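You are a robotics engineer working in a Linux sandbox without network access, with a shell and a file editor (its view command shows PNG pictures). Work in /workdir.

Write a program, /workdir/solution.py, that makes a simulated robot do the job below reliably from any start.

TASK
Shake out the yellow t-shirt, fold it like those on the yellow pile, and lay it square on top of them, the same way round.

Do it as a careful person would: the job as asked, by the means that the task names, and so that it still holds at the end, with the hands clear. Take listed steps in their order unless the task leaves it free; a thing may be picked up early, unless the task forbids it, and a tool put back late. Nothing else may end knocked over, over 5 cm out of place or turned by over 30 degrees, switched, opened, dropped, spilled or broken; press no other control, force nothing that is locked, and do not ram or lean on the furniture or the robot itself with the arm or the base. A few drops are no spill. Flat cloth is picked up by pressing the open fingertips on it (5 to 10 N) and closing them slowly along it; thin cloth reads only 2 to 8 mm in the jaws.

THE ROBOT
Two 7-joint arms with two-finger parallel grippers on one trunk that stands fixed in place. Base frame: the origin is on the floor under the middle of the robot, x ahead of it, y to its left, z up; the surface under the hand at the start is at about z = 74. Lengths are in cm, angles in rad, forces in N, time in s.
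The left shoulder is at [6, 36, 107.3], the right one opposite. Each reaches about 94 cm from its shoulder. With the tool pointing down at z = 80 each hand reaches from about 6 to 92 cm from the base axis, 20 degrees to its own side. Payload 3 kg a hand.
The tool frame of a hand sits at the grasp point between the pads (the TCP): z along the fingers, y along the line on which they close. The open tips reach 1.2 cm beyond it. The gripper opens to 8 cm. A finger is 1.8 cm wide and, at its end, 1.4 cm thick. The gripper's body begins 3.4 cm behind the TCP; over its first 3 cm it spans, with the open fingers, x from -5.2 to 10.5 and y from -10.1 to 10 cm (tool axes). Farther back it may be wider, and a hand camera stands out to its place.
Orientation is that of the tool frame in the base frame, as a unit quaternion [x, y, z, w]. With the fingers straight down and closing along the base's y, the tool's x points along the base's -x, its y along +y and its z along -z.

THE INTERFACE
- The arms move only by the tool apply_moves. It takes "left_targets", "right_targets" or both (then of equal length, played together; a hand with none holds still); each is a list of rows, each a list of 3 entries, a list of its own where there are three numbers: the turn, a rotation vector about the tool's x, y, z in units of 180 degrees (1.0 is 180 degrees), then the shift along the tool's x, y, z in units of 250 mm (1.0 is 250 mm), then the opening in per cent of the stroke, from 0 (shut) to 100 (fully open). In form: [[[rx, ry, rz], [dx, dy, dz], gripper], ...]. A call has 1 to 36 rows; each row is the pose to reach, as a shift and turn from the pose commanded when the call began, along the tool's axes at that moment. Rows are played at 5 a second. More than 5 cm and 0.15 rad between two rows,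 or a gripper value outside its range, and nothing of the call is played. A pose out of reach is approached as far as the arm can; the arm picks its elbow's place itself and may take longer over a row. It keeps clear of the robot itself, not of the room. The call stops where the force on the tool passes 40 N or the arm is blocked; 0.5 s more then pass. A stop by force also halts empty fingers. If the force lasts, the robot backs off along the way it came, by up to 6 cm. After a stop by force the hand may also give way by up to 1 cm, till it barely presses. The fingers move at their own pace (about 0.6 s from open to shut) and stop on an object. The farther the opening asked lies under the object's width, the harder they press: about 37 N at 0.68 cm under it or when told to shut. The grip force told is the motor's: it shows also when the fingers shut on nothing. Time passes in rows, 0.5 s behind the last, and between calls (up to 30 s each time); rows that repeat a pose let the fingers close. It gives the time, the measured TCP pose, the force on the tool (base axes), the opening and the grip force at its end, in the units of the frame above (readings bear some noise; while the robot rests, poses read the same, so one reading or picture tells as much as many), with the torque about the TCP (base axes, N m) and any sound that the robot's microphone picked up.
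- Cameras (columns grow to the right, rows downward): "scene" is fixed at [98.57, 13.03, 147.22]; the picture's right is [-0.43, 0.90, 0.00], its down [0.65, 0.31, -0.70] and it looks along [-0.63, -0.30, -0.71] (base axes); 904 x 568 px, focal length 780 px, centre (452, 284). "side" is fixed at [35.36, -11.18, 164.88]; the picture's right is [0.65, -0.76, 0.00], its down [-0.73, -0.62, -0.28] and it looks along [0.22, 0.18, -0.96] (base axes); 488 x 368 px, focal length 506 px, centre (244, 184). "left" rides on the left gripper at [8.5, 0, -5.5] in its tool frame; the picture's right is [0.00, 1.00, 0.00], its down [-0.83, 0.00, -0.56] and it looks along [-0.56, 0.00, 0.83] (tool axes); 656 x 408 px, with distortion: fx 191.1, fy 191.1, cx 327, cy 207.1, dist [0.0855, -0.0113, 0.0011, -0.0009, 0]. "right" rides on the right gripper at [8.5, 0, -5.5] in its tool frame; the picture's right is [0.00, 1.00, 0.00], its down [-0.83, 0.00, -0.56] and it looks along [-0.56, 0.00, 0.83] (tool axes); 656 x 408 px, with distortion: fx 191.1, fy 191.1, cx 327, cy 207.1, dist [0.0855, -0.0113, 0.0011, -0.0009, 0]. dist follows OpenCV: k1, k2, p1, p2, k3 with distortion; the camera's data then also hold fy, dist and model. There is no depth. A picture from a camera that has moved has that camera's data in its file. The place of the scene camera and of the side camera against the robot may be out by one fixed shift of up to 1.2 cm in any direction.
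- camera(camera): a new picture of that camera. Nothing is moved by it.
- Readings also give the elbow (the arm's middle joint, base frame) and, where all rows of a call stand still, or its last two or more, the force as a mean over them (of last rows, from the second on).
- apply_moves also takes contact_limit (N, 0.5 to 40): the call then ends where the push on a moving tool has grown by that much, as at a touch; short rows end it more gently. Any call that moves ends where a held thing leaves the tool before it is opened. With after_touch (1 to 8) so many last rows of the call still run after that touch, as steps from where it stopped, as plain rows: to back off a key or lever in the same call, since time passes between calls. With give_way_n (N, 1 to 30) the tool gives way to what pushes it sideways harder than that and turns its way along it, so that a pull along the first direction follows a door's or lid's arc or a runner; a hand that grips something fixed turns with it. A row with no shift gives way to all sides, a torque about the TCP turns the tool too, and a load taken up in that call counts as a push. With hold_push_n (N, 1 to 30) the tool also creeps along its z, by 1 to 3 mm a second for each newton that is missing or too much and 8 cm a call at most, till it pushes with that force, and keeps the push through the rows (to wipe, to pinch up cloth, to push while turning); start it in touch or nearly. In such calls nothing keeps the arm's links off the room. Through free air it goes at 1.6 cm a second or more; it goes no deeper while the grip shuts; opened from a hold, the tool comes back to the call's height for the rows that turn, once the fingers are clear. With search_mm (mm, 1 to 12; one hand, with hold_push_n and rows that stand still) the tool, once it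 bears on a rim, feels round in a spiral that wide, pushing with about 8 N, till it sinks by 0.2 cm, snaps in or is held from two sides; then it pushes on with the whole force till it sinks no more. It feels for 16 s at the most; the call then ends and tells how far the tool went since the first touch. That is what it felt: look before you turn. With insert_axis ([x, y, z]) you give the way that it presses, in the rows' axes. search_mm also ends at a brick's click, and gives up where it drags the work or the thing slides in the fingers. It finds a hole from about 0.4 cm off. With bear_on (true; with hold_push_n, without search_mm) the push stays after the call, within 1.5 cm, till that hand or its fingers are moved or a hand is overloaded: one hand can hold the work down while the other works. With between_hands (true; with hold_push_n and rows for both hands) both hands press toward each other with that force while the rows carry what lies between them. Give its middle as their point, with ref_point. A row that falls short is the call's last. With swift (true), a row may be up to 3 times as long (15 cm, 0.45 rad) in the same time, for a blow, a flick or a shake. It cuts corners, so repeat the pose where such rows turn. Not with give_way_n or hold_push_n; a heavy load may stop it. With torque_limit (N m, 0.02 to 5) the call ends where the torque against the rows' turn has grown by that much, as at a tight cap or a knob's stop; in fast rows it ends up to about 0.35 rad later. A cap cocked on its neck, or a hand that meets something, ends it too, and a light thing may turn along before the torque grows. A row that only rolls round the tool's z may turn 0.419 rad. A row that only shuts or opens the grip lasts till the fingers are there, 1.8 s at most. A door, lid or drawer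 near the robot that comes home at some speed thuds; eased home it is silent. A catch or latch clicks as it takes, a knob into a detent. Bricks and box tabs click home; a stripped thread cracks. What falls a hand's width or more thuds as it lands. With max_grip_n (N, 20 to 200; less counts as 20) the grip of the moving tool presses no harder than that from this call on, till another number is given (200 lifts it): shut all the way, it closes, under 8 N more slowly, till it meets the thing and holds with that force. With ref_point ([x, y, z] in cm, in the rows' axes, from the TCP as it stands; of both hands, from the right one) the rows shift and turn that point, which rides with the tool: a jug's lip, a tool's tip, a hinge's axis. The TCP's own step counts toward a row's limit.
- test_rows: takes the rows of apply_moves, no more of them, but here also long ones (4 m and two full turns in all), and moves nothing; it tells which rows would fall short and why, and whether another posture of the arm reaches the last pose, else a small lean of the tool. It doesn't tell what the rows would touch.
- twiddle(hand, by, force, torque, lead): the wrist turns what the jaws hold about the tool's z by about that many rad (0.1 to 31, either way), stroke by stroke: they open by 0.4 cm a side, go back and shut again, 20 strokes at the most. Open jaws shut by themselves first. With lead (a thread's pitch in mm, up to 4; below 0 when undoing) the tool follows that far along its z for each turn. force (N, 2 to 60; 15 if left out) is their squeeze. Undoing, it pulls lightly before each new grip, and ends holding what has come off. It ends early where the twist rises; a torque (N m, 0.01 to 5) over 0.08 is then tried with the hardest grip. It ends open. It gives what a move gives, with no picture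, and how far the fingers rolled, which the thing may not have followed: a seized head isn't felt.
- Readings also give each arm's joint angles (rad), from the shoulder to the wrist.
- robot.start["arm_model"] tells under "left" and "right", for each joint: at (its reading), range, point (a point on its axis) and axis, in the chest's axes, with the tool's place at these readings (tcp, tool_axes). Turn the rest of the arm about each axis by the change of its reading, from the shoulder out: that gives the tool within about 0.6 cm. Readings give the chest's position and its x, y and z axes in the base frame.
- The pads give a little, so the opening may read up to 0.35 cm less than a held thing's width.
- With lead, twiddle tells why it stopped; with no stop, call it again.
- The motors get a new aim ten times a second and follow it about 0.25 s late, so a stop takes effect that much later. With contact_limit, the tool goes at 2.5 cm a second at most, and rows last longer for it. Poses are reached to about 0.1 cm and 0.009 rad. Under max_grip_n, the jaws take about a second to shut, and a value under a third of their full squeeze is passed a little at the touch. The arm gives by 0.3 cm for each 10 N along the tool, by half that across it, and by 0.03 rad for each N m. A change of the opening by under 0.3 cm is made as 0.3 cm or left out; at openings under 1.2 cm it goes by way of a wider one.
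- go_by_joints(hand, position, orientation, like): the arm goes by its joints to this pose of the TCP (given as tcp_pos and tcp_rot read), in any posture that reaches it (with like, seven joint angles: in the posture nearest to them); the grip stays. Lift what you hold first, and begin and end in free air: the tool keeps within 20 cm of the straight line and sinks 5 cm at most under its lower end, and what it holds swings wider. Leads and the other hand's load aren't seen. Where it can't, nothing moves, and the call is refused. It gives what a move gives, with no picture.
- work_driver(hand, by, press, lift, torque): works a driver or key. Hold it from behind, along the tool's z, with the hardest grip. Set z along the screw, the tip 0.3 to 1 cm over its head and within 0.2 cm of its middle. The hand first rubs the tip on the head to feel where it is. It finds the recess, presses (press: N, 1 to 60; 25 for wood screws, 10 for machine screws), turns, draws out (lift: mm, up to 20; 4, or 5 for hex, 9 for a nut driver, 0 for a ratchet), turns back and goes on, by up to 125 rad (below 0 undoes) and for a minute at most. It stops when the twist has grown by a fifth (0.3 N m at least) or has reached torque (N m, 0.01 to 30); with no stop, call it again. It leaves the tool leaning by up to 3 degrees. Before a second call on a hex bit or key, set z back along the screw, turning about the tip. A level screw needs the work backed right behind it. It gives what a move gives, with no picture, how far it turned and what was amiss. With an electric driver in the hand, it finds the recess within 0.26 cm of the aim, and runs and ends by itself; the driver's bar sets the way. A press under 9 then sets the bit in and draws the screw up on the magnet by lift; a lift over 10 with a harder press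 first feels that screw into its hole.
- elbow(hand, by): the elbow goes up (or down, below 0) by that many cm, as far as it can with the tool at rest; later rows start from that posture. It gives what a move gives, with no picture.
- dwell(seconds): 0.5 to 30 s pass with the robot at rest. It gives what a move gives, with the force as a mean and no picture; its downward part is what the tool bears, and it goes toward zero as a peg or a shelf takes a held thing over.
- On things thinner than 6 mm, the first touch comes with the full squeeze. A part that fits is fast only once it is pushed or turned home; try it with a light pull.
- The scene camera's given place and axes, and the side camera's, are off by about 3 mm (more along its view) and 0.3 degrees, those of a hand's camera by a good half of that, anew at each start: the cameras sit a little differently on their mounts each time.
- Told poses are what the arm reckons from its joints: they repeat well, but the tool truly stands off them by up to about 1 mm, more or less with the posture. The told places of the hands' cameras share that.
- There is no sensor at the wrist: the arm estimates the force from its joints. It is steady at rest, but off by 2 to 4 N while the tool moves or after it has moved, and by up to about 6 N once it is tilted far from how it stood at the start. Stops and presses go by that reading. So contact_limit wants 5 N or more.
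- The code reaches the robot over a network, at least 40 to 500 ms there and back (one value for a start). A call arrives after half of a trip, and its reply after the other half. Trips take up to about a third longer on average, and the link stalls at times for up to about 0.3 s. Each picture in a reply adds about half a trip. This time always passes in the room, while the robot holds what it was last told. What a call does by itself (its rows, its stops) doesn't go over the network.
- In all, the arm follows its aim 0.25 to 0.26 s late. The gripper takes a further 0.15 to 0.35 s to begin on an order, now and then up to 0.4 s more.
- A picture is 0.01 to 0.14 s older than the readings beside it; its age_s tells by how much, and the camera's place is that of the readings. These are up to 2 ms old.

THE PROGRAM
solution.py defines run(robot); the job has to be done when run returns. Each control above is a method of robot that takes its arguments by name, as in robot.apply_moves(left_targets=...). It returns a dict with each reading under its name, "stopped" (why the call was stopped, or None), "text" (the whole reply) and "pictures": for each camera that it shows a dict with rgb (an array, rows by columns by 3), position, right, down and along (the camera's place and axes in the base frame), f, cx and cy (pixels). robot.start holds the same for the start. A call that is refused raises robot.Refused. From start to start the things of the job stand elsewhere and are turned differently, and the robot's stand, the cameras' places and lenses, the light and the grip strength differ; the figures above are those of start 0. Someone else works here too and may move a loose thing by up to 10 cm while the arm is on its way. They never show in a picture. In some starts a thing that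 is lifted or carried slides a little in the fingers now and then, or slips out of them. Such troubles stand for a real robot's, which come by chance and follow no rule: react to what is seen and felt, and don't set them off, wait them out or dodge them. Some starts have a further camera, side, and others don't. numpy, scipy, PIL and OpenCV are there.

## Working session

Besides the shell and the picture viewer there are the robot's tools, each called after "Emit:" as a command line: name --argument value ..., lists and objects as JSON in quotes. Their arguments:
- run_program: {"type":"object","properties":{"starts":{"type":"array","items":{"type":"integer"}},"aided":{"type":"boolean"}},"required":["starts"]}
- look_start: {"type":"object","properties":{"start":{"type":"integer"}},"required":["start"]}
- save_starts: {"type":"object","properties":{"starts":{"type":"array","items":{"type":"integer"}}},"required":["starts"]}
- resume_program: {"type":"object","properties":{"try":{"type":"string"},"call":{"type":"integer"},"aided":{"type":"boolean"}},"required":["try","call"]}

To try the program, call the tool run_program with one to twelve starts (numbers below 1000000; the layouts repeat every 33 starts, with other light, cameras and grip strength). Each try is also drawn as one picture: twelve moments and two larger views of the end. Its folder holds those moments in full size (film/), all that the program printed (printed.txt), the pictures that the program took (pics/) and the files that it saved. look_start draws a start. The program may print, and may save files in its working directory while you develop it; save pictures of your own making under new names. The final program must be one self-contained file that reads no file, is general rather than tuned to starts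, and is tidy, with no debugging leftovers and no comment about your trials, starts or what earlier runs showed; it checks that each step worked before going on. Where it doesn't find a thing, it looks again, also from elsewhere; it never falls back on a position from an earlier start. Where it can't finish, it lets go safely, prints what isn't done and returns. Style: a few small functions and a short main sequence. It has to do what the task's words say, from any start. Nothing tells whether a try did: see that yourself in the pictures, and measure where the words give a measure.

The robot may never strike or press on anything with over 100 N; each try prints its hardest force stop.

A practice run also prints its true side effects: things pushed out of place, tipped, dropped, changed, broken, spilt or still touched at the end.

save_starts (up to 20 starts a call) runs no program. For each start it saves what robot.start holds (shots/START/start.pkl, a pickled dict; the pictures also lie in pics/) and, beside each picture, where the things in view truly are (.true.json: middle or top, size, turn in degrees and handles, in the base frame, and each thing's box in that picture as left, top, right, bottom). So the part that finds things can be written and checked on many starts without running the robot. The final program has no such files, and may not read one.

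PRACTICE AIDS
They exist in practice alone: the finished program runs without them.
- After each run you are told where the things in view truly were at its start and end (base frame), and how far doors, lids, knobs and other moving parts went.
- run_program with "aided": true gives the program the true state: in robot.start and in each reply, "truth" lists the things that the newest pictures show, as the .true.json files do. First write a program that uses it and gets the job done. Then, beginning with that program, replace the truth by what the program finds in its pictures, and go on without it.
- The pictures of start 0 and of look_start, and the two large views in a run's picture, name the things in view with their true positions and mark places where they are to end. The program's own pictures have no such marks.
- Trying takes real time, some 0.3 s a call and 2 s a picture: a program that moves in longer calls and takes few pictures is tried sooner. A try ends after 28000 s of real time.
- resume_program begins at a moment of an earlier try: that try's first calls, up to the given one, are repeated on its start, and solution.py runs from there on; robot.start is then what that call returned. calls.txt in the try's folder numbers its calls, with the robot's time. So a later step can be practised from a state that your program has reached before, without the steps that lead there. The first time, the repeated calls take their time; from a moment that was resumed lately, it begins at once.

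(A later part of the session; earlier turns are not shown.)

```bash
cd /workdir && cat dev/p_job.py
```

```text
# ---------------------------------------------------------------- the table and the pile

class Box(Frame):
    """The box round a mask, as a frame at the end that lies in the given direction."""

    def __init__(self, mask, toward):
        points = places(mask)
        corners = cv2.boxPoints(cv2.minAreaRect(points.astype(np.float32)))
        axes = Frame((0, 0), angle_of(min(corners - np.roll(corners, 1, 0), key=lambda side: unit(side) @ toward)))
        low, high = np.percentile(axes.local(points), [0.3, 99.7], axis=0) + [[-0.15], [0.15]]
        super().__init__(axes.at(((low[0] + high[0]) / 2, low[1])), axes.angle)
        self.width, self.length = high - low
        self.middle = self.at((0, self.length / 2))
        self.fill = len(points) * CELL ** 2 / (self.width * self.length)

    def outside(self, points):
        """How far the points lie beyond the box's sides and ends."""
        return abs(self.local(points) - [0, self.length / 2]) - [self.width / 2, self.length / 2]


def print_on(view, mask):
    """The places of the print, which is darker and greener than the cloth around it."""
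    red, green, blue = np.moveaxis(cv2.GaussianBlur(view, (0, 0), 0.8) + 1, -1, 0)
    darker = red < 0.95 * cv2.medianBlur(view[..., 0].astype(np.uint8), 31)
    greener = (green / red > np.percentile((green / red)[mask], 20) + 0.04) & (blue < 0.85 * green)
    return places(darker & greener & ndimage.binary_erosion(mask, iterations=8))


def watch_pose(xy, height=42):
    return to(xy, TABLE + height, 0.0, (-0.2, 0), 100)


def find_both(arms):
    """A top view and the masks of the shirt and of its pile, which is the squarer of the two."""
    for x, y in ((46, -3), (62, -3), (54, -20), (54, 15)):
        arms.move({h: [watch_pose((x, y + 25 * SIDE[h]), 44)] for h in HANDS}, speed=50)
        pictures = [arms.picture(h) for h in HANDS]
        views = [top_view(picture, TABLE + 2) for picture in pictures]
        view = np.where((GRID[..., Y:] > y) & views[0].any(-1, keepdims=True), *views)
        found = blobs(yellow(view) & (GRID[..., X] < 100) & (abs(GRID[..., Y]) < 70), 200)
        fills = [Box(blob, heading(0)).fill for blob in found]
        if len(found) > 1 and max(fills) > 0.87:
            pile = found.pop(int(np.argmax(fills)))
            return top_view(pictures[0], TABLE), found[0], pile
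    raise Setback("the shirt and its pile are not both in view")


def near_edge(view, shirt):
    """How near the robot the table under the shirt begins."""
    tint = view / (view.sum(-1, keepdims=True) + 1)
    ring = ndimage.binary_dilation(shirt, iterations=24) & ~ndimage.binary_dilation(shirt, iterations=12)
    table = np.linalg.norm(tint - np.median(tint[ring], axis=0), axis=-1) < 0.04
    return places((table | shirt)[:, ring.any(0)].mean(1, keepdims=True) > 0.6)[0, X]


def out_of_reach(pile):
    """How far to the left the pile has to go for the left hand to get beyond its far end."""
    x, y = pile.at((-6.4, -2)) - SHOULDER["left"][:2]
    return max(-y - np.sqrt(max(REACH ** 2 - x ** 2, 0)), 0)


class Site:
    """Where the pile stands and where there is room to work on its left."""

    def __init__(self, arms):
        view, shirt, pile = find_both(arms)
        self.arms, self.pile, self.edge = arms, Box(pile, heading(0)), near_edge(view, shirt)
        self.measure_pile()
        self.home = self.pile.middle[Y]
        self.near = max(self.edge - 2, 37)
        self.y = np.clip(8, self.home + 41, self.home + 50)
        self.strip_y = max(self.y, self.home + out_of_reach(self.pile) + 37)
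        self.pile_moved = self.pile_covered = False
        log("site", _r(self.pile.middle), round(self.pile.angle, 3), _r([self.pile.width, self.pile.length, self.height, self.edge, self.near, self.y, self.strip_y, out_of_reach(self.pile)]))  #DEV

    def pile_picture(self, sideways=0.0):
        self.arms.move({"right": [watch_pose(self.pile.middle + [2, sideways], 36)]}, speed=50)
        return self.arms.picture("right")

    def pile_in(self, view):
        near = (abs(GRID - self.pile.middle) < 26).all(-1)
        found = blobs(yellow(view) & near, 200)
        if not found:
            raise Setback("the pile is not in view")
        return min(found, key=lambda blob: np.linalg.norm(places(blob).mean(0) - self.pile.middle))

    def measure_pile(self):
        """Finds the pile's height from two views, and its collar's end from its print."""
        pictures = [self.pile_picture(15), self.pile_picture()]
        inside = places(ndimage.binary_erosion(self.pile_in(top_view(pictures[1], TABLE + 3)), iterations=12))

        def likeness(height):
            points = np.c_[inside, np.full(len(inside), TABLE + height)]
            return np.corrcoef([ndimage.map_coordinates(p["rgb"][..., 0].astype(float), project(p, points)[::-1], order=1)
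                                for p in pictures])[0, 1]

        self.height = max(np.arange(1, 14, 0.2), key=likeness)
        view = top_view(pictures[1], TABLE + self.height)
        mask = self.pile_in(view)
        marks = print_on(view, mask)
        if likeness(self.height) < 0.5 or len(marks) < 20:
            raise Setback("the pile could not be measured")
        self.pile = Box(mask, places(mask).mean(0) - marks.mean(0))

    def view_pile(self):
        """A top view of the pile, with what lies on it, and its mask."""
        view = top_view(self.pile_picture(), TABLE + self.height + self.pile_covered)
        return view, self.pile_in(view)

    def find_pile(self):
        self.pile = Box(self.view_pile()[1], -self.pile.down)
        log("pile", _r(self.pile.middle), round(self.pile.angle, 3), _r([self.pile.width, self.pile.length]), round(self.pile.fill, 2))  #DEV
        return self.pile

    def cloth_in(self, view):
        room = (GRID[..., X] > self.edge) & (GRID[..., Y] > self.pile.middle[Y] + 13) & (GRID[..., Y] < self.home + 86)
        found = blobs(yellow(view) & room, 100)
        if not found:
            raise Setback("the shirt is not in view")
        return found[0]

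    def survey(self, height=0.3, y=None):
        """Both hands' top views of the work place and the shirt's mask in them."""
        for ahead in (16, 30, 4):
            middle = np.array([self.near + ahead, y or self.y])
            self.arms.move({h: [watch_pose(middle + [0, 18 * SIDE[h]])] for h in HANDS}, speed=50)
            views = [top_view(self.arms.picture(h), TABLE + height) for h in HANDS]
            with contextlib.suppress(Setback):
                mask = self.cloth_in(views[0]) & self.cloth_in(views[1])
                if mask.any():
                    return views, mask
        raise Setback("the shirt is not in view")

    def aside(self, hand):
        return to((42, 48 * SIDE[hand] + SIDE[hand] * max(SIDE[hand] * self.y, 0) / 2), TABLE + 38, 0.0, (0, 0))


def push_side(arms, pile, distance):
    """Pushes the pile to its left (right, below 0) with the open fingertips low on its side, in short rising strokes."""
    way, low = -np.sign(distance) * pile.sideways, TABLE + 2.0
    touch = pile.middle - (pile.width / 2 + 1.5) * way
    arms.move({"right": [to(touch - 3 * way, TABLE + 16, wrap(angle_of(way) - np.pi), 0.35 * way, 100)]}, speed=50)
    arms.move({"right": [to(z=low + 2), to(z=low + 0.7), to(z=low), to(touch - way)]})
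    ends = np.linspace(touch, touch + abs(distance) * way, 1 + int(np.ceil(abs(distance) / 4)))[1:]
    for end in ends:
        arms.move({"right": [to(end, low + 0.5), to(), to(end - 1.5 * way), to(z=low)]}, speed=8)
    arms.move({"right": [to(ends[-1] - 4 * way), to(z=TABLE + 16)]})


def slide_pile(arms, site, y):
    """Slides the pile sideways until its middle is there."""
    for _ in range(4):
        distance = y - site.find_pile().middle[Y]
        if abs(distance) < 1.2:
            return
        site.pile_moved = True
        push_side(arms, site.pile, distance)
        site.pile.middle = site.pile.middle + [0, distance]
    raise Setback("the pile would not slide")


# ---------------------------------------------------------------- handling the cloth

class Pair:
    """Both hands as they hold a line of the cloth between them."""

    def __init__(self, arms, width=None, tilt=0.0):
        line = (arms.pose["left"] - arms.pose["right"])[:2]
        self.arms, self.tilt, self.width = arms, tilt, width or np.linalg.norm(line)
        self.angle, self.middle = angle_of(line), arms.pose["right"][:2] + line / 2
        self.yaw = {h: arms.pose[h][YAW] - self.angle for h in HANDS}

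    def at(self, xy, height, skew=0.0, angle=np.pi / 2):
        """The way points with their middle there, the left hand higher by the skew."""
        half, line = np.sqrt(self.width ** 2 - skew ** 2) / 2, heading(angle)
        return {h: to(xy + SIDE[h] * half * line, TABLE + height + SIDE[h] * skew / 2, self.yaw[h] + angle,
                      -SIDE[h] * self.tilt * line) for h in HANDS}

    def go(self, *stations, speed=24):
        self.arms.move({h: [station[h] for station in stations] for h in HANDS}, speed)

    def shake_out(self, xy, height, skew=0.0):
        """Lifts the cloth clear, draws it just taut and shakes it."""
        station = self.at(xy, height, skew)
        self.go({h: to(z=TABLE + 12) for h in HANDS}, station, station, station)
        tension = (self.arms.reply["right_contact_force"][Y] - self.arms.reply["left_contact_force"][Y]) / 2
        self.width += np.clip((TENSION - tension) / 3, -4, 1)
        log("tension", round(tension, 1), round(self.width, 1))  #DEV
        self.go(*[self.at(xy, height + rise, skew) for rise in SHAKE], speed=65)


def trail(arms, site):
    """Shakes the shirt from the left hand and draws it out along the table; gives its tail and its length."""
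    start, along = np.array([site.near + 11, site.home + 21]), np.array([0, 1])
    arms.move({"right": [site.aside("right")], "left": [to(z=TABLE + 20), to(start + 8 * along, TABLE + 62, 0.0, (0, 0))]})
    arms.move({"left": [to(z=TABLE + 62 + rise) for rise in SHAKE]}, speed=65)
    arms.move({"left": [to(start + y * along, TABLE + up, lean=(0, 0)) for y, up in ((0, 60), (0, 58), (38, 41), (55, 28))]})
    arms.move({"right": [watch_pose(start + [-4, 4], 34)]}, speed=50)
    spot, axis = tip_toward(places(site.cloth_in(top_view(arms.picture("right"), TABLE + 0.5))), -along)
    length = 27.3 + 0.75 * np.linalg.norm(spot - arms.pose["left"][:2])
    log("tail", _r(spot), _r(axis), "length", _r(length))  #DEV
    return spot, axis, length


def lay_diagonal(arms, site, length):
    """Hangs the shirt between its two tips and lays it down; the left hand keeps its hold. Gives the mask."""
    pair = Pair(arms, min(length, 54))
    far, near = (min(site.near + 41, 84), site.y), (site.near, site.y)
    pair.go({"left": to(), "right": to(z=TABLE + 12)}, pair.at(far, 42), pair.at(far, 42), pair.at(far, 34), pair.at(near, 3))
    let_go(arms, ["right"])
    arms.move({"right": [watch_pose((site.near + 14, site.y - 10))]}, speed=50)
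    return site.cloth_in(top_view(arms.picture("right")))


def shoulder_spot(arms, mask):
    """The shirt's frame, and where to take the shoulder above the hem corner in the left hand, if that lies open."""
    frame, fits = fit_shirt(mask)
    held = frame.local(arms.pose["left"][:2])
    side = np.sign(held[0])
    show_fit(frame, fits, held)  #DEV
    if np.linalg.norm(held - [16 * side, 43]) < 9 and min(fits["shoulder", side], fits["collar", side]) > 0.6:
        return frame, spot_on(mask, frame, (10.75 * side, 2.6))
    return frame, None


def lay_flat(pair, site, skew=0.0):
    """Shakes the shirt out and lays it toward the robot, which turns it over."""
    far = (min(site.near + 49, 90), site.y)
    pair.shake_out((site.near + 26, site.y), 50, skew)
    pair.go(*[pair.at(far, 46, skew)] * 3, pair.at(far, 40, skew), pair.at((site.near + 1, site.y), 2.5))
    let_go(pair.arms, HANDS)


def spread(arms, site):
    """Works the heap open from tip to tip, until the shirt lies flat with its collar to the right."""
    spot, axis = tip_toward(places(site.survey(0.5)[1]), unit([-0.6, 1]), 2.5)
    for _ in range(8):
        pinch(arms, plan_pinch(arms, {"left": spot}, across(axis)))
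        spot, axis, length = trail(arms, site)
        if length > 50.5:
            pinch(arms, plan_pinch(arms, {"right": spot}, across(axis)))
            mask = lay_diagonal(arms, site, length)
            frame, shoulder = shoulder_spot(arms, mask)
            if shoulder is not None:
                pinch(arms, plan_pinch(arms, {"right": shoulder}, frame.sideways, turn=wrap(np.pi / 2 - frame.angle)))
                return lay_flat(Pair(arms, 43.6), site, skew=4)
            spot, axis = tip_toward(places(mask), unit([-0.4, -1]))
        let_go(arms, ["left"])
        arms.move({"right": [site.aside("right")]}, speed=50)
    raise Setback("the shirt did not come open")


def ends_of_line(mask, frame, sideways):
    """Where the line along the shirt, that far from its middle, enters and leaves the cloth."""
    line = np.array([(sideways, down) for down in np.arange(-6, 54, 0.1)])
    inside = line[sample(edge_distance(mask), frame.at(line)) < 0]
    if len(inside) < 390 or abs(wrap(frame.angle - np.pi / 2)) > 0.4:
        raise Setback("the shirt does not lie open")
    return inside[0], inside[-1]


def lay_folded(pair, site):
    """Lays the hanging shirt toward the robot and back over itself, which folds both sides under."""
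    fold, width = site.near + 6, 2 * FOLD_LINE + 0.1
    far = (fold + 29, site.strip_y)
    pair.shake_out((fold + 20, site.strip_y), 46)
    arc = [(-0.62, 0.68), (-0.28, 0.86), (0.14, 0.88), (0.45, 0.62), (0.72, 0.33), (0.975, 0.13)]
    arc = [pair.at((fold + ahead * width, site.strip_y), up * width) for ahead, up in arc]
    pair.go(*[pair.at(far, 41)] * 3, pair.at(far, 37), arc[0])
    pair.go(*arc[1:], speed=15)
    let_go(pair.arms, HANDS, width=35)


def fold_sides(arms, site):
    """Turns the shirt over until it lies smooth and face up, then folds its sides under."""
    was_face_down = False
    for _ in range(5):
        views, mask = site.survey()
        frame, fits = fit_shirt(mask)
        show_fit(frame, fits, *[len(print_on(view, mask)) for view in views])  #DEV
        top, bottom = ends_of_line(mask, frame, -FOLD_LINE)
        face_up = was_face_down or sum(len(print_on(view, mask)) for view in views) > 5
        smooth = min(fits[part, -1] for part in ("shoulder", "sleeve", "side")) > 0.6 and bottom[1] - top[1] > 44
        log("line", _r(top), _r(bottom), face_up, smooth)  #DEV
        spots = {"right": frame.at(top + [0, 1.4]), "left": frame.at(bottom - [0, 1.4])}
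        pinch(arms, plan_pinch(arms, spots, frame.sideways))
        pair = Pair(arms, np.linalg.norm(spots["left"] - spots["right"]) + 0.5)
        if face_up and smooth:
            return lay_folded(pair, site)
        lay_flat(pair, site)
        was_face_down = not face_up
    raise Setback("the shirt did not lie smooth")


def check_strip(site):
    """The box of the shirt with its sides folded under and the place of its print in it, if it is neat."""
    views, mask = site.survey(0.8, (site.y + site.strip_y) / 2)
    strip = Box(mask, heading(-np.pi / 2))
    marks = strip.local(print_on(views[1], mask))
    log("strip", _r(strip.neck), round(strip.angle, 2), _r([strip.width, strip.length]), round(strip.fill, 3), len(marks), _r(marks.mean(0)) if len(marks) else "")  #DEV
    square = abs(strip.width - site.pile.width) < 2 and strip.length > 45 and strip.fill > 0.9
    if not square or len(marks) < 30 or abs(marks[:, 0].mean()) > 4:
        raise Setback("the sides are not folded neatly")
    return strip, marks.mean(0)


def lift_middle(arms, strip):
    """Takes the strip across its middle and lifts it, so that it hangs folded in half."""
    tilt, line, poses = 0.36, -strip.sideways, {}
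    for hand in HANDS:
        spot = strip.middle + 0.3 * strip.down + SIDE[hand] * (strip.width / 2 - 4.3) * line
        lean = -SIDE[hand] * tilt * line
        poses[hand] = np.r_[np.r_[spot, TABLE] - TIP * finger_axis(lean), angle_of(line) - np.pi * (hand == "left"), lean, 0]
    pinch(arms, poses, width=75, push=10)
    pair = Pair(arms, tilt=tilt)
    pair.go(*[pair.at(pair.middle - back * strip.down, up, angle=pair.angle) for back, up in ((5, 12), (14, 25), (14, 28))])
    return Pair(arms, pair.width, tilt)


def lay_on_pile(pair, pile, height):
    """Carries the hanging shirt beyond the pile's far end and lays it down, collar first."""
    def station(down, up):
        return pair.at(pile.at((0, down)), height + up, angle=pair.angle + turn)

    def in_reach(goals):
        poses = eased({h: np.nan_to_num(goal) for h, goal in goals.items()}, pair.arms.pose)
        return all(overreach(h, pose) < 0.3 for h, pose in poses.items())

    turn = wrap(pile.angle - np.pi / 2 - pair.angle)
    first = next((down for down in np.arange(-4.0, 0) if in_reach(station(down, 23))), 0)
    log("run-up", first)  #DEV
    way = pile.at((0, first)) - pair.middle
    pair.go(*[pair.at(pair.middle + s * way, height + 28, angle=pair.angle + s * turn) for s in np.linspace(0, 1, 7)[1:]])
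    pair.go(station(first, 25), station(first, 25), station(first, 23), station(pile.length - 1.3, 3.7), speed=15)
    let_go(pair.arms, HANDS, width=50)


def check_stack(site, print_place):
    """Checks that nothing sticks out over the pile and that the print lies where it should."""
    view, mask = site.view_pile()
    overhang, marks = site.pile.outside(places(mask)).max(0), site.pile.local(print_on(view, mask))
    local = site.pile.local(places(mask)); log("stack", _r(local.min(0) - [-site.pile.width / 2, 0]), _r(local.max(0) - [site.pile.width / 2, site.pile.length]), len(marks), _r(marks.mean(0) - print_place) if len(marks) else "")  #DEV
    site.arms.picture("scene")  #DEV
    if (overhang > [2.5, 3]).any() or len(marks) < 30 or abs(marks.mean(0) - print_place + [0, 1]).max() > 2.5:
        raise Setback("the shirt does not lie square on the pile")


def stack(arms, site):
    """Folds the strip in half onto the pile, which is slid within reach for that if need be."""
    strip, print_place = check_strip(site)
    arms.move({"left": [site.aside("left")]}, speed=50)
    shift = out_of_reach(site.find_pile())
    if shift > 0:
        slide_pile(arms, site, site.pile.middle[Y] + shift + 1)
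        strip, print_place = check_strip(site)
    pair = lift_middle(arms, strip)
    site.pile_covered = True
    lay_on_pile(pair, site.pile, site.height)
    arms.move({"left": [site.aside("left")]}, speed=50)
    check_stack(site, print_place)


# ---------------------------------------------------------------- clearing up

def hands_clear(arms, site):
    """Sets what is still held down at the work place and takes the hands aside."""
    keeper = next((h for h in HANDS if h in arms.holding and arms.opening(h) > 0.05), None)
    let_go(arms, [h for h in HANDS if h != keeper], rise=3)
    for hand in sorted(HANDS, key=lambda h: h == keeper):
        away = unit((arms.pose[hand] - arms.pose[OTHER[hand]])[:2])
        if hand == keeper:
            middle = (site.near + 20, site.strip_y + 4)
            arms.move({hand: [to(z=TABLE + 45), to(middle, TABLE + 58, 0.0, (0, 0)), to(z=TABLE + 12, lean=(0, 0))]})
            let_go(arms, [hand])
        arms.move({hand: [to(arms.pose[hand][:2] + 6 * away, max(arms.pose[hand][Z], TABLE + 20)), site.aside(hand)]}, speed=50)


def uncover_pile(arms, site):
    """Takes the shirt off the pile, by what hangs out over it or else by its middle."""
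    beside = site.view_pile()[1] & (site.pile.outside(GRID).max(-1) > 4)
    deepest = np.unravel_index(ndimage.distance_transform_edt(beside).argmax(), MAP_SHAPE)
    spot = GRID[deepest] if beside.sum() * CELL ** 2 > 60 else site.pile.middle
    pinch(arms, plan_pinch(arms, {"right": spot}, heading(np.pi / 2), TABLE + site.height + 1))
    arms.move({"right": [to(z=TABLE + 20)]})
    hands_clear(arms, site)


def start_over(arms, site):
    """Brings shirt, pile and arms back to how they were at first."""
    hands_clear(arms, site)
    if site.pile_covered:
        with contextlib.suppress(Setback):
            uncover_pile(arms, site)
        hands_clear(arms, site)
        site.survey()
        site.pile_covered = False
    put_pile_back(arms, site)
    for hand in HANDS:
        arms.straighten(hand)


def put_pile_back(arms, site):
    if site.pile_moved:
        slide_pile(arms, site, site.home)
        site.pile_moved = False


def do_job(arms):
    """Tries until the shirt lies folded on the pile; gives the site and what is still amiss."""
    site = trouble = None
    for _ in range(ATTEMPTS):
        try:
            if site:
                start_over(arms, site)
            site = site or Site(arms)
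            spread(arms, site)
            fold_sides(arms, site)
            stack(arms, site)
            return site, None
        except (Setback, arms.robot.Refused) as setback:
            trouble = setback
            log("SETBACK", setback)  #DEV
        if arms.reply["t"] > PATIENCE:
            break
    return site, trouble


def run(robot):
    arms = Arms(robot)
    site, trouble = do_job(arms)
    if trouble:
        print(f"The shirt is not folded and stacked: {trouble}.")
    for step in (hands_clear, put_pile_back, hands_clear) if site else ():
        try:
            step(arms, site)
        except (Setback, robot.Refused) as setback:
            print(f"Clearing up is not finished: {setback}.")
    if site: site.view_pile(); arms.picture("scene"); log("END", trouble)  #DEV
```

```bash
cd /workdir && cat dev/p_fit.py && cat dev/p_log.py && cat dev/h2.py
```

```text
# ---------------------------------------------------------------- the shirt's cut

# Half the outline of the flat shirt, as (sideways, down) from the back of the neck.
CUT = np.array([(0, 0), (5.7, -1), (15.2, 3.2), (27.3, 10.3), (21.7, 19.7), (17.7, 18.5), (17.6, 46.5), (0, 46.5)])
PARTS = ("collar", "shoulder", "sleeve", "cuff", "armpit", "side", "hem")


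def outline():
    """Points along the whole outline, their outward normals, and the part and side of each."""
    points, normals, names = [], [], []
    for side in (1, -1):
        for part, a, b in zip(PARTS, CUT, CUT[1:]):
            count = int(np.linalg.norm(b - a) * 1.5)
            points += list((a + (b - a) * (np.arange(count)[:, None] + 0.5) / count) * [side, 1])
            normals += [-across(unit(b - a)) * [side, 1]] * count
            names += [(part, side)] * count
    return np.array(points), np.array(normals), names


OUTLINE, NORMALS, NAMES = outline()


class Frame:
    """Where a garment lies: the back of its neck and the direction from there to its hem."""

    def __init__(self, neck, angle):
        self.neck, self.angle = np.array(neck, float), float(angle)
        self.down = heading(angle)
        self.sideways = across(self.down)

    def at(self, points):
        return self.neck + np.asarray(points, float) @ [self.sideways, self.down]

    def local(self, points):
        return (points - self.neck) @ np.transpose([self.sideways, self.down])


def sample(field, points):
    return ndimage.map_coordinates(field, ((points - MAP_ORIGIN) / CELL).T, order=1, mode="nearest")


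def edge_distance(mask):
    """Distance to the mask's edge, negative inside."""
    return CELL * np.where(mask, 0.5 - ndimage.distance_transform_edt(mask), ndimage.distance_transform_edt(~mask) - 0.5)


def fit_shirt(mask):
    """The frame in which most of the flat outline lies on the mask's edge, and the share of each part that does."""
    coarse, reach = cv2.GaussianBlur(mask[::2, ::2].astype(np.float32), (0, 0), 0.8), 64
    inner = OUTLINE - [0, 22]
    best = (-np.inf, None)
    for angle in np.radians(np.arange(0, 360, 4)):
        frame, kernel = Frame((0, 0), angle), np.zeros((2 * reach + 1,) * 2, np.float32)
        for sign in (1, -1):
            np.add.at(kernel, tuple(np.round(frame.at(inner + 0.9 * sign * NORMALS) / (2 * CELL)).astype(int).T + reach), -sign)
        score = cv2.filter2D(coarse, -1, kernel, borderType=cv2.BORDER_CONSTANT)
        cell = np.unravel_index(score.argmax(), score.shape)
        if score[cell] > best[0]:
            best = score[cell], np.r_[MAP_ORIGIN + 2 * CELL * np.array(cell) - 22 * frame.down, angle]
    distance = edge_distance(mask)
    frame = settle(distance, Frame(best[1][:2], best[1][2]), OUTLINE)
    on_edge = (sample(distance, frame.at(OUTLINE - 1.3 * NORMALS)) < 0) & (sample(distance, frame.at(OUTLINE + 1.3 * NORMALS)) > 0)
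    return frame, {name: np.mean([hit for hit, n in zip(on_edge, NAMES) if n == name]) for name in set(NAMES)}


def settle(distance, frame, points):
    """The nearby frame that puts these points of the outline on the cloth's edge."""
    middle = points.mean(0)
    placed = lambda p: Frame(p[:2] - Frame((0, 0), p[2]).at(middle), p[2])
    return placed(optimize.least_squares(lambda p: sample(distance, placed(p).at(points)), np.r_[frame.at(middle), frame.angle],
                                         loss="arctan", f_scale=0.8, x_scale=[1, 1, 0.05]).x)


def spot_on(mask, frame, point):
    """Where that point of the cut lies, going by the edges around it."""
    near = OUTLINE[np.linalg.norm(OUTLINE - point, axis=1) < 17]
    return settle(edge_distance(mask), frame, near).at(point)
import time, pickle  #DEV
_T0 = time.time(); _LOG = open("log.txt", "w"); _N = [0]; _TRUTH = [None]; _ROBOT = [None]  #DEV
def log(*a):  #DEV
    print(*a, file=_LOG, flush=True)  #DEV
def _r(v): return np.round(np.asarray(v, float), 1).tolist()  #DEV
def log_move(arms, rows, options):  #DEV
    _N[0] += 1; r = arms.reply  #DEV
    log(f"[{_N[0]}] t={r['t']:.1f} w={time.time()-_T0:.0f} n={len(rows)} g{arms.least_gap(rows):.0f}", *options, *[f"{h[0]}:{_r(r[h+'_tcp_pos'])} y{arms.pose[h][3]:.2f} L{arms.pose[h][4]:.2f},{arms.pose[h][5]:.2f} F{_r(r[h+'_contact_force'])} o{r[h+'_opening']} q{_r(r[h+'_joint angles'])[0:7:2]}" + (f" MISS {arms.miss(h, rows[-1]):.1f}" if arms.miss(h, rows[-1]) > 1.5 else "") for h in rows[0]], "STOP " + r["stopped"][:90] if r["stopped"] else "")  #DEV
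    if not r["stopped"] and "hold_push_n" not in options and any(arms.miss(h, rows[-1]) > 1.5 for h in rows[0]): log(r["text"][-500:])  #DEV
def log_look(arms, camera, reply):  #DEV
    _N[0] += 1; s = ""  #DEV
    for t in reply.get("truth") or []:  #DEV
        if t["name"] == "yellow t-shirt":  #DEV
            _TRUTH[0] = t; s = f"own {t['own_corners']} neck {t['neck']} open {t['lies_open']} top {t['top_z']}" + str({k: v for k, v in t.items() if k not in ('own_corners', 'neck', 'lies_open', 'top_z', 'name', 'centre', 'corners', 'box')})  #DEV
    s += " PILE" + str([(t["centre"][:2], t["yaw"]) for t in reply.get("truth") or [] if t["name"].startswith("folded")]) if reply.get("truth") else ""  #DEV
    p = reply["pictures"][camera]  #DEV
    cv2.imwrite(f"c{_N[0]:03d}_{camera}.png", p["rgb"][..., ::-1])  #DEV
    import json; json.dump({**{k: np.asarray(v).tolist() for k, v in p.items() if k != "rgb"}, "truth": _TRUTH[0] if s.startswith("own") else None}, open(f"c{_N[0]:03d}_{camera}.json", "w"))  #DEV
    log(f"[{_N[0]}] look {camera}", s)  #DEV
def show_fit(frame, parts, *more):  #DEV
    log("fit", _r(frame.neck), round(np.degrees(wrap(frame.angle)), 1), {p[:4]: (round(float(parts[p, 1]), 1), round(float(parts[p, -1]), 1)) for p in PARTS}, *map(_r, more))  #DEV


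def strip_at_start(robot):
    view = top_view(robot.start["pictures"]["right"], TABLE + 0.8)
    found = [Box(b, heading(-np.pi / 2)) for b in blobs(yellow(view) & (GRID[..., X] < 100) & (abs(GRID[..., Y]) < 70), 600)]
    strip = max(found, key=lambda b: b.length)
    log("strip", _r(strip.neck), round(strip.angle, 2), _r([strip.width, strip.length]))
    return strip


def stub_site(arms, x, y):
    site = Site.__new__(Site)
    site.arms, site.height, site.pile_covered, site.y = arms, 3.6, True, 15
    site.pile = Box.__new__(Box); Frame.__init__(site.pile, (x + 11.35, y), np.pi)
    site.pile.width, site.pile.length, site.pile.middle = 20.4, 22.7, np.array([x, y])
    log("pile", [x, y], 3.142, [20.4, 22.7])
    return site


def lift_middle(arms, strip, half=5.3, close=0.0, push=8, width=75, peel=14):
    tilt, line, poses = 0.38, -strip.sideways, {}
    for hand in HANDS:
        spot = strip.middle + 0.3 * strip.down + SIDE[hand] * half * line
        lean = -SIDE[hand] * tilt * line
        poses[hand] = np.r_[np.r_[spot, TABLE] - TIP * finger_axis(lean), angle_of(line) - np.pi * (hand == "left"), lean, 0]
    pinch(arms, poses, width=width, push=push, height=1.2)
    pair = Pair(arms, tilt=tilt)
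    wide, stations = pair.width, []
    for back, up, share in ((0.35 * peel, 12, 1), (peel, 25, 1), (peel, 28, 1)):
        pair.width = wide - share * close
        stations.append(pair.at(pair.middle - back * strip.down, up, angle=pair.angle))
    pair.go(*stations)
    pair = Pair(arms, pair.width, tilt); pair.wide = wide
    return pair


def lay_on_pile(pair, pile, height):
    def station(down, up):
        return pair.at(pile.at((0, down)), height + up, angle=pair.angle + turn)

    turn = wrap(pile.angle - np.pi / 2 - pair.angle)
    first = -4
    way = pile.at((0, first)) - pair.middle
    pair.go(*[pair.at(pair.middle + s * way, height + 28, angle=pair.angle + s * turn) for s in np.linspace(0, 1, 7)[1:]])
    pair.go(station(first, 26), station(first, 26), station(first, 26))
    stations = [station(first, 23), station(first + 8, 17)]
    pair.width = pair.wide
    pair.go(*stations, station(pile.length - 1.3, 3.7), speed=15)
    let_go(pair.arms, HANDS, width=50)


def probe(arms):
    arms.move({"right": [to((45, -5), TABLE + 20)], "left": [to((55, 40), TABLE + 25)]}, speed=50)
    for x, y in ((53.5, 27), (60, 22), (66, 25)):
        poses = {}
        for h in HANDS:
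            lean = -SIDE[h] * 0.38 * np.array([1., 0])
            poses[h] = np.r_[np.r_[x + SIDE[h] * 5.2, y, TABLE + 2] - TIP * finger_axis(lean), -np.pi * (h == "left"), lean, 75]
        try:
            if x < 55: arms.move({h: [p + [0, 12 * SIDE[h], 6, 0, 0, 0, 0]] for h, p in poses.items()}, speed=50)
            arms.move({h: [p] for h, p in poses.items()}, exact=True)
        except Setback as e:
            log("SETBACK", e)
        log("PROBE", x, y, clearance(poses), arms.reply["left_elbow"], arms.reply["right_elbow"], arms.reply["left_joint angles"], arms.reply["right_joint angles"], arms.reply["text"][-300:])
        arms.picture("scene")


def run(robot):
    arms = Arms(robot)
    strip = strip_at_start(robot)
    site = stub_site(arms, *((60.6, -23.4) if strip.neck[1] > -10 else (53.5, -18)))
    height = 3.6 if strip.neck[1] > -10 else 0
    site.height = height
    try:
        pair = lift_middle(arms, strip, **OPTS)
        lay_on_pile(pair, site.pile, height)
        arms.move({"left": [site.aside("left")]}, speed=50)
        check_stack(site, np.array([0, 14]))
    except Setback as e:
        log("SETBACK", e)
    side_look(arms, site)


def side_look(arms, site):
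    """low views of the stack"""
    m = site.pile.middle
    arms.move({"right": [to(m + [0, 22], TABLE + 26, -np.pi / 2, (0, 0), 100), to(m + [0, 19], TABLE + 7, lean=(0, -0.3))]}, speed=50)
    arms.picture("right")
    arms.move({"right": [to(z=TABLE + 22), to(m + [-3, 5], TABLE + 24, 0, (-0.2, 0))]}, speed=50)
    arms.picture("right")
    arms.move({"right": [to(m + [-3, -5])]}, speed=50)
    arms.picture("right")
```

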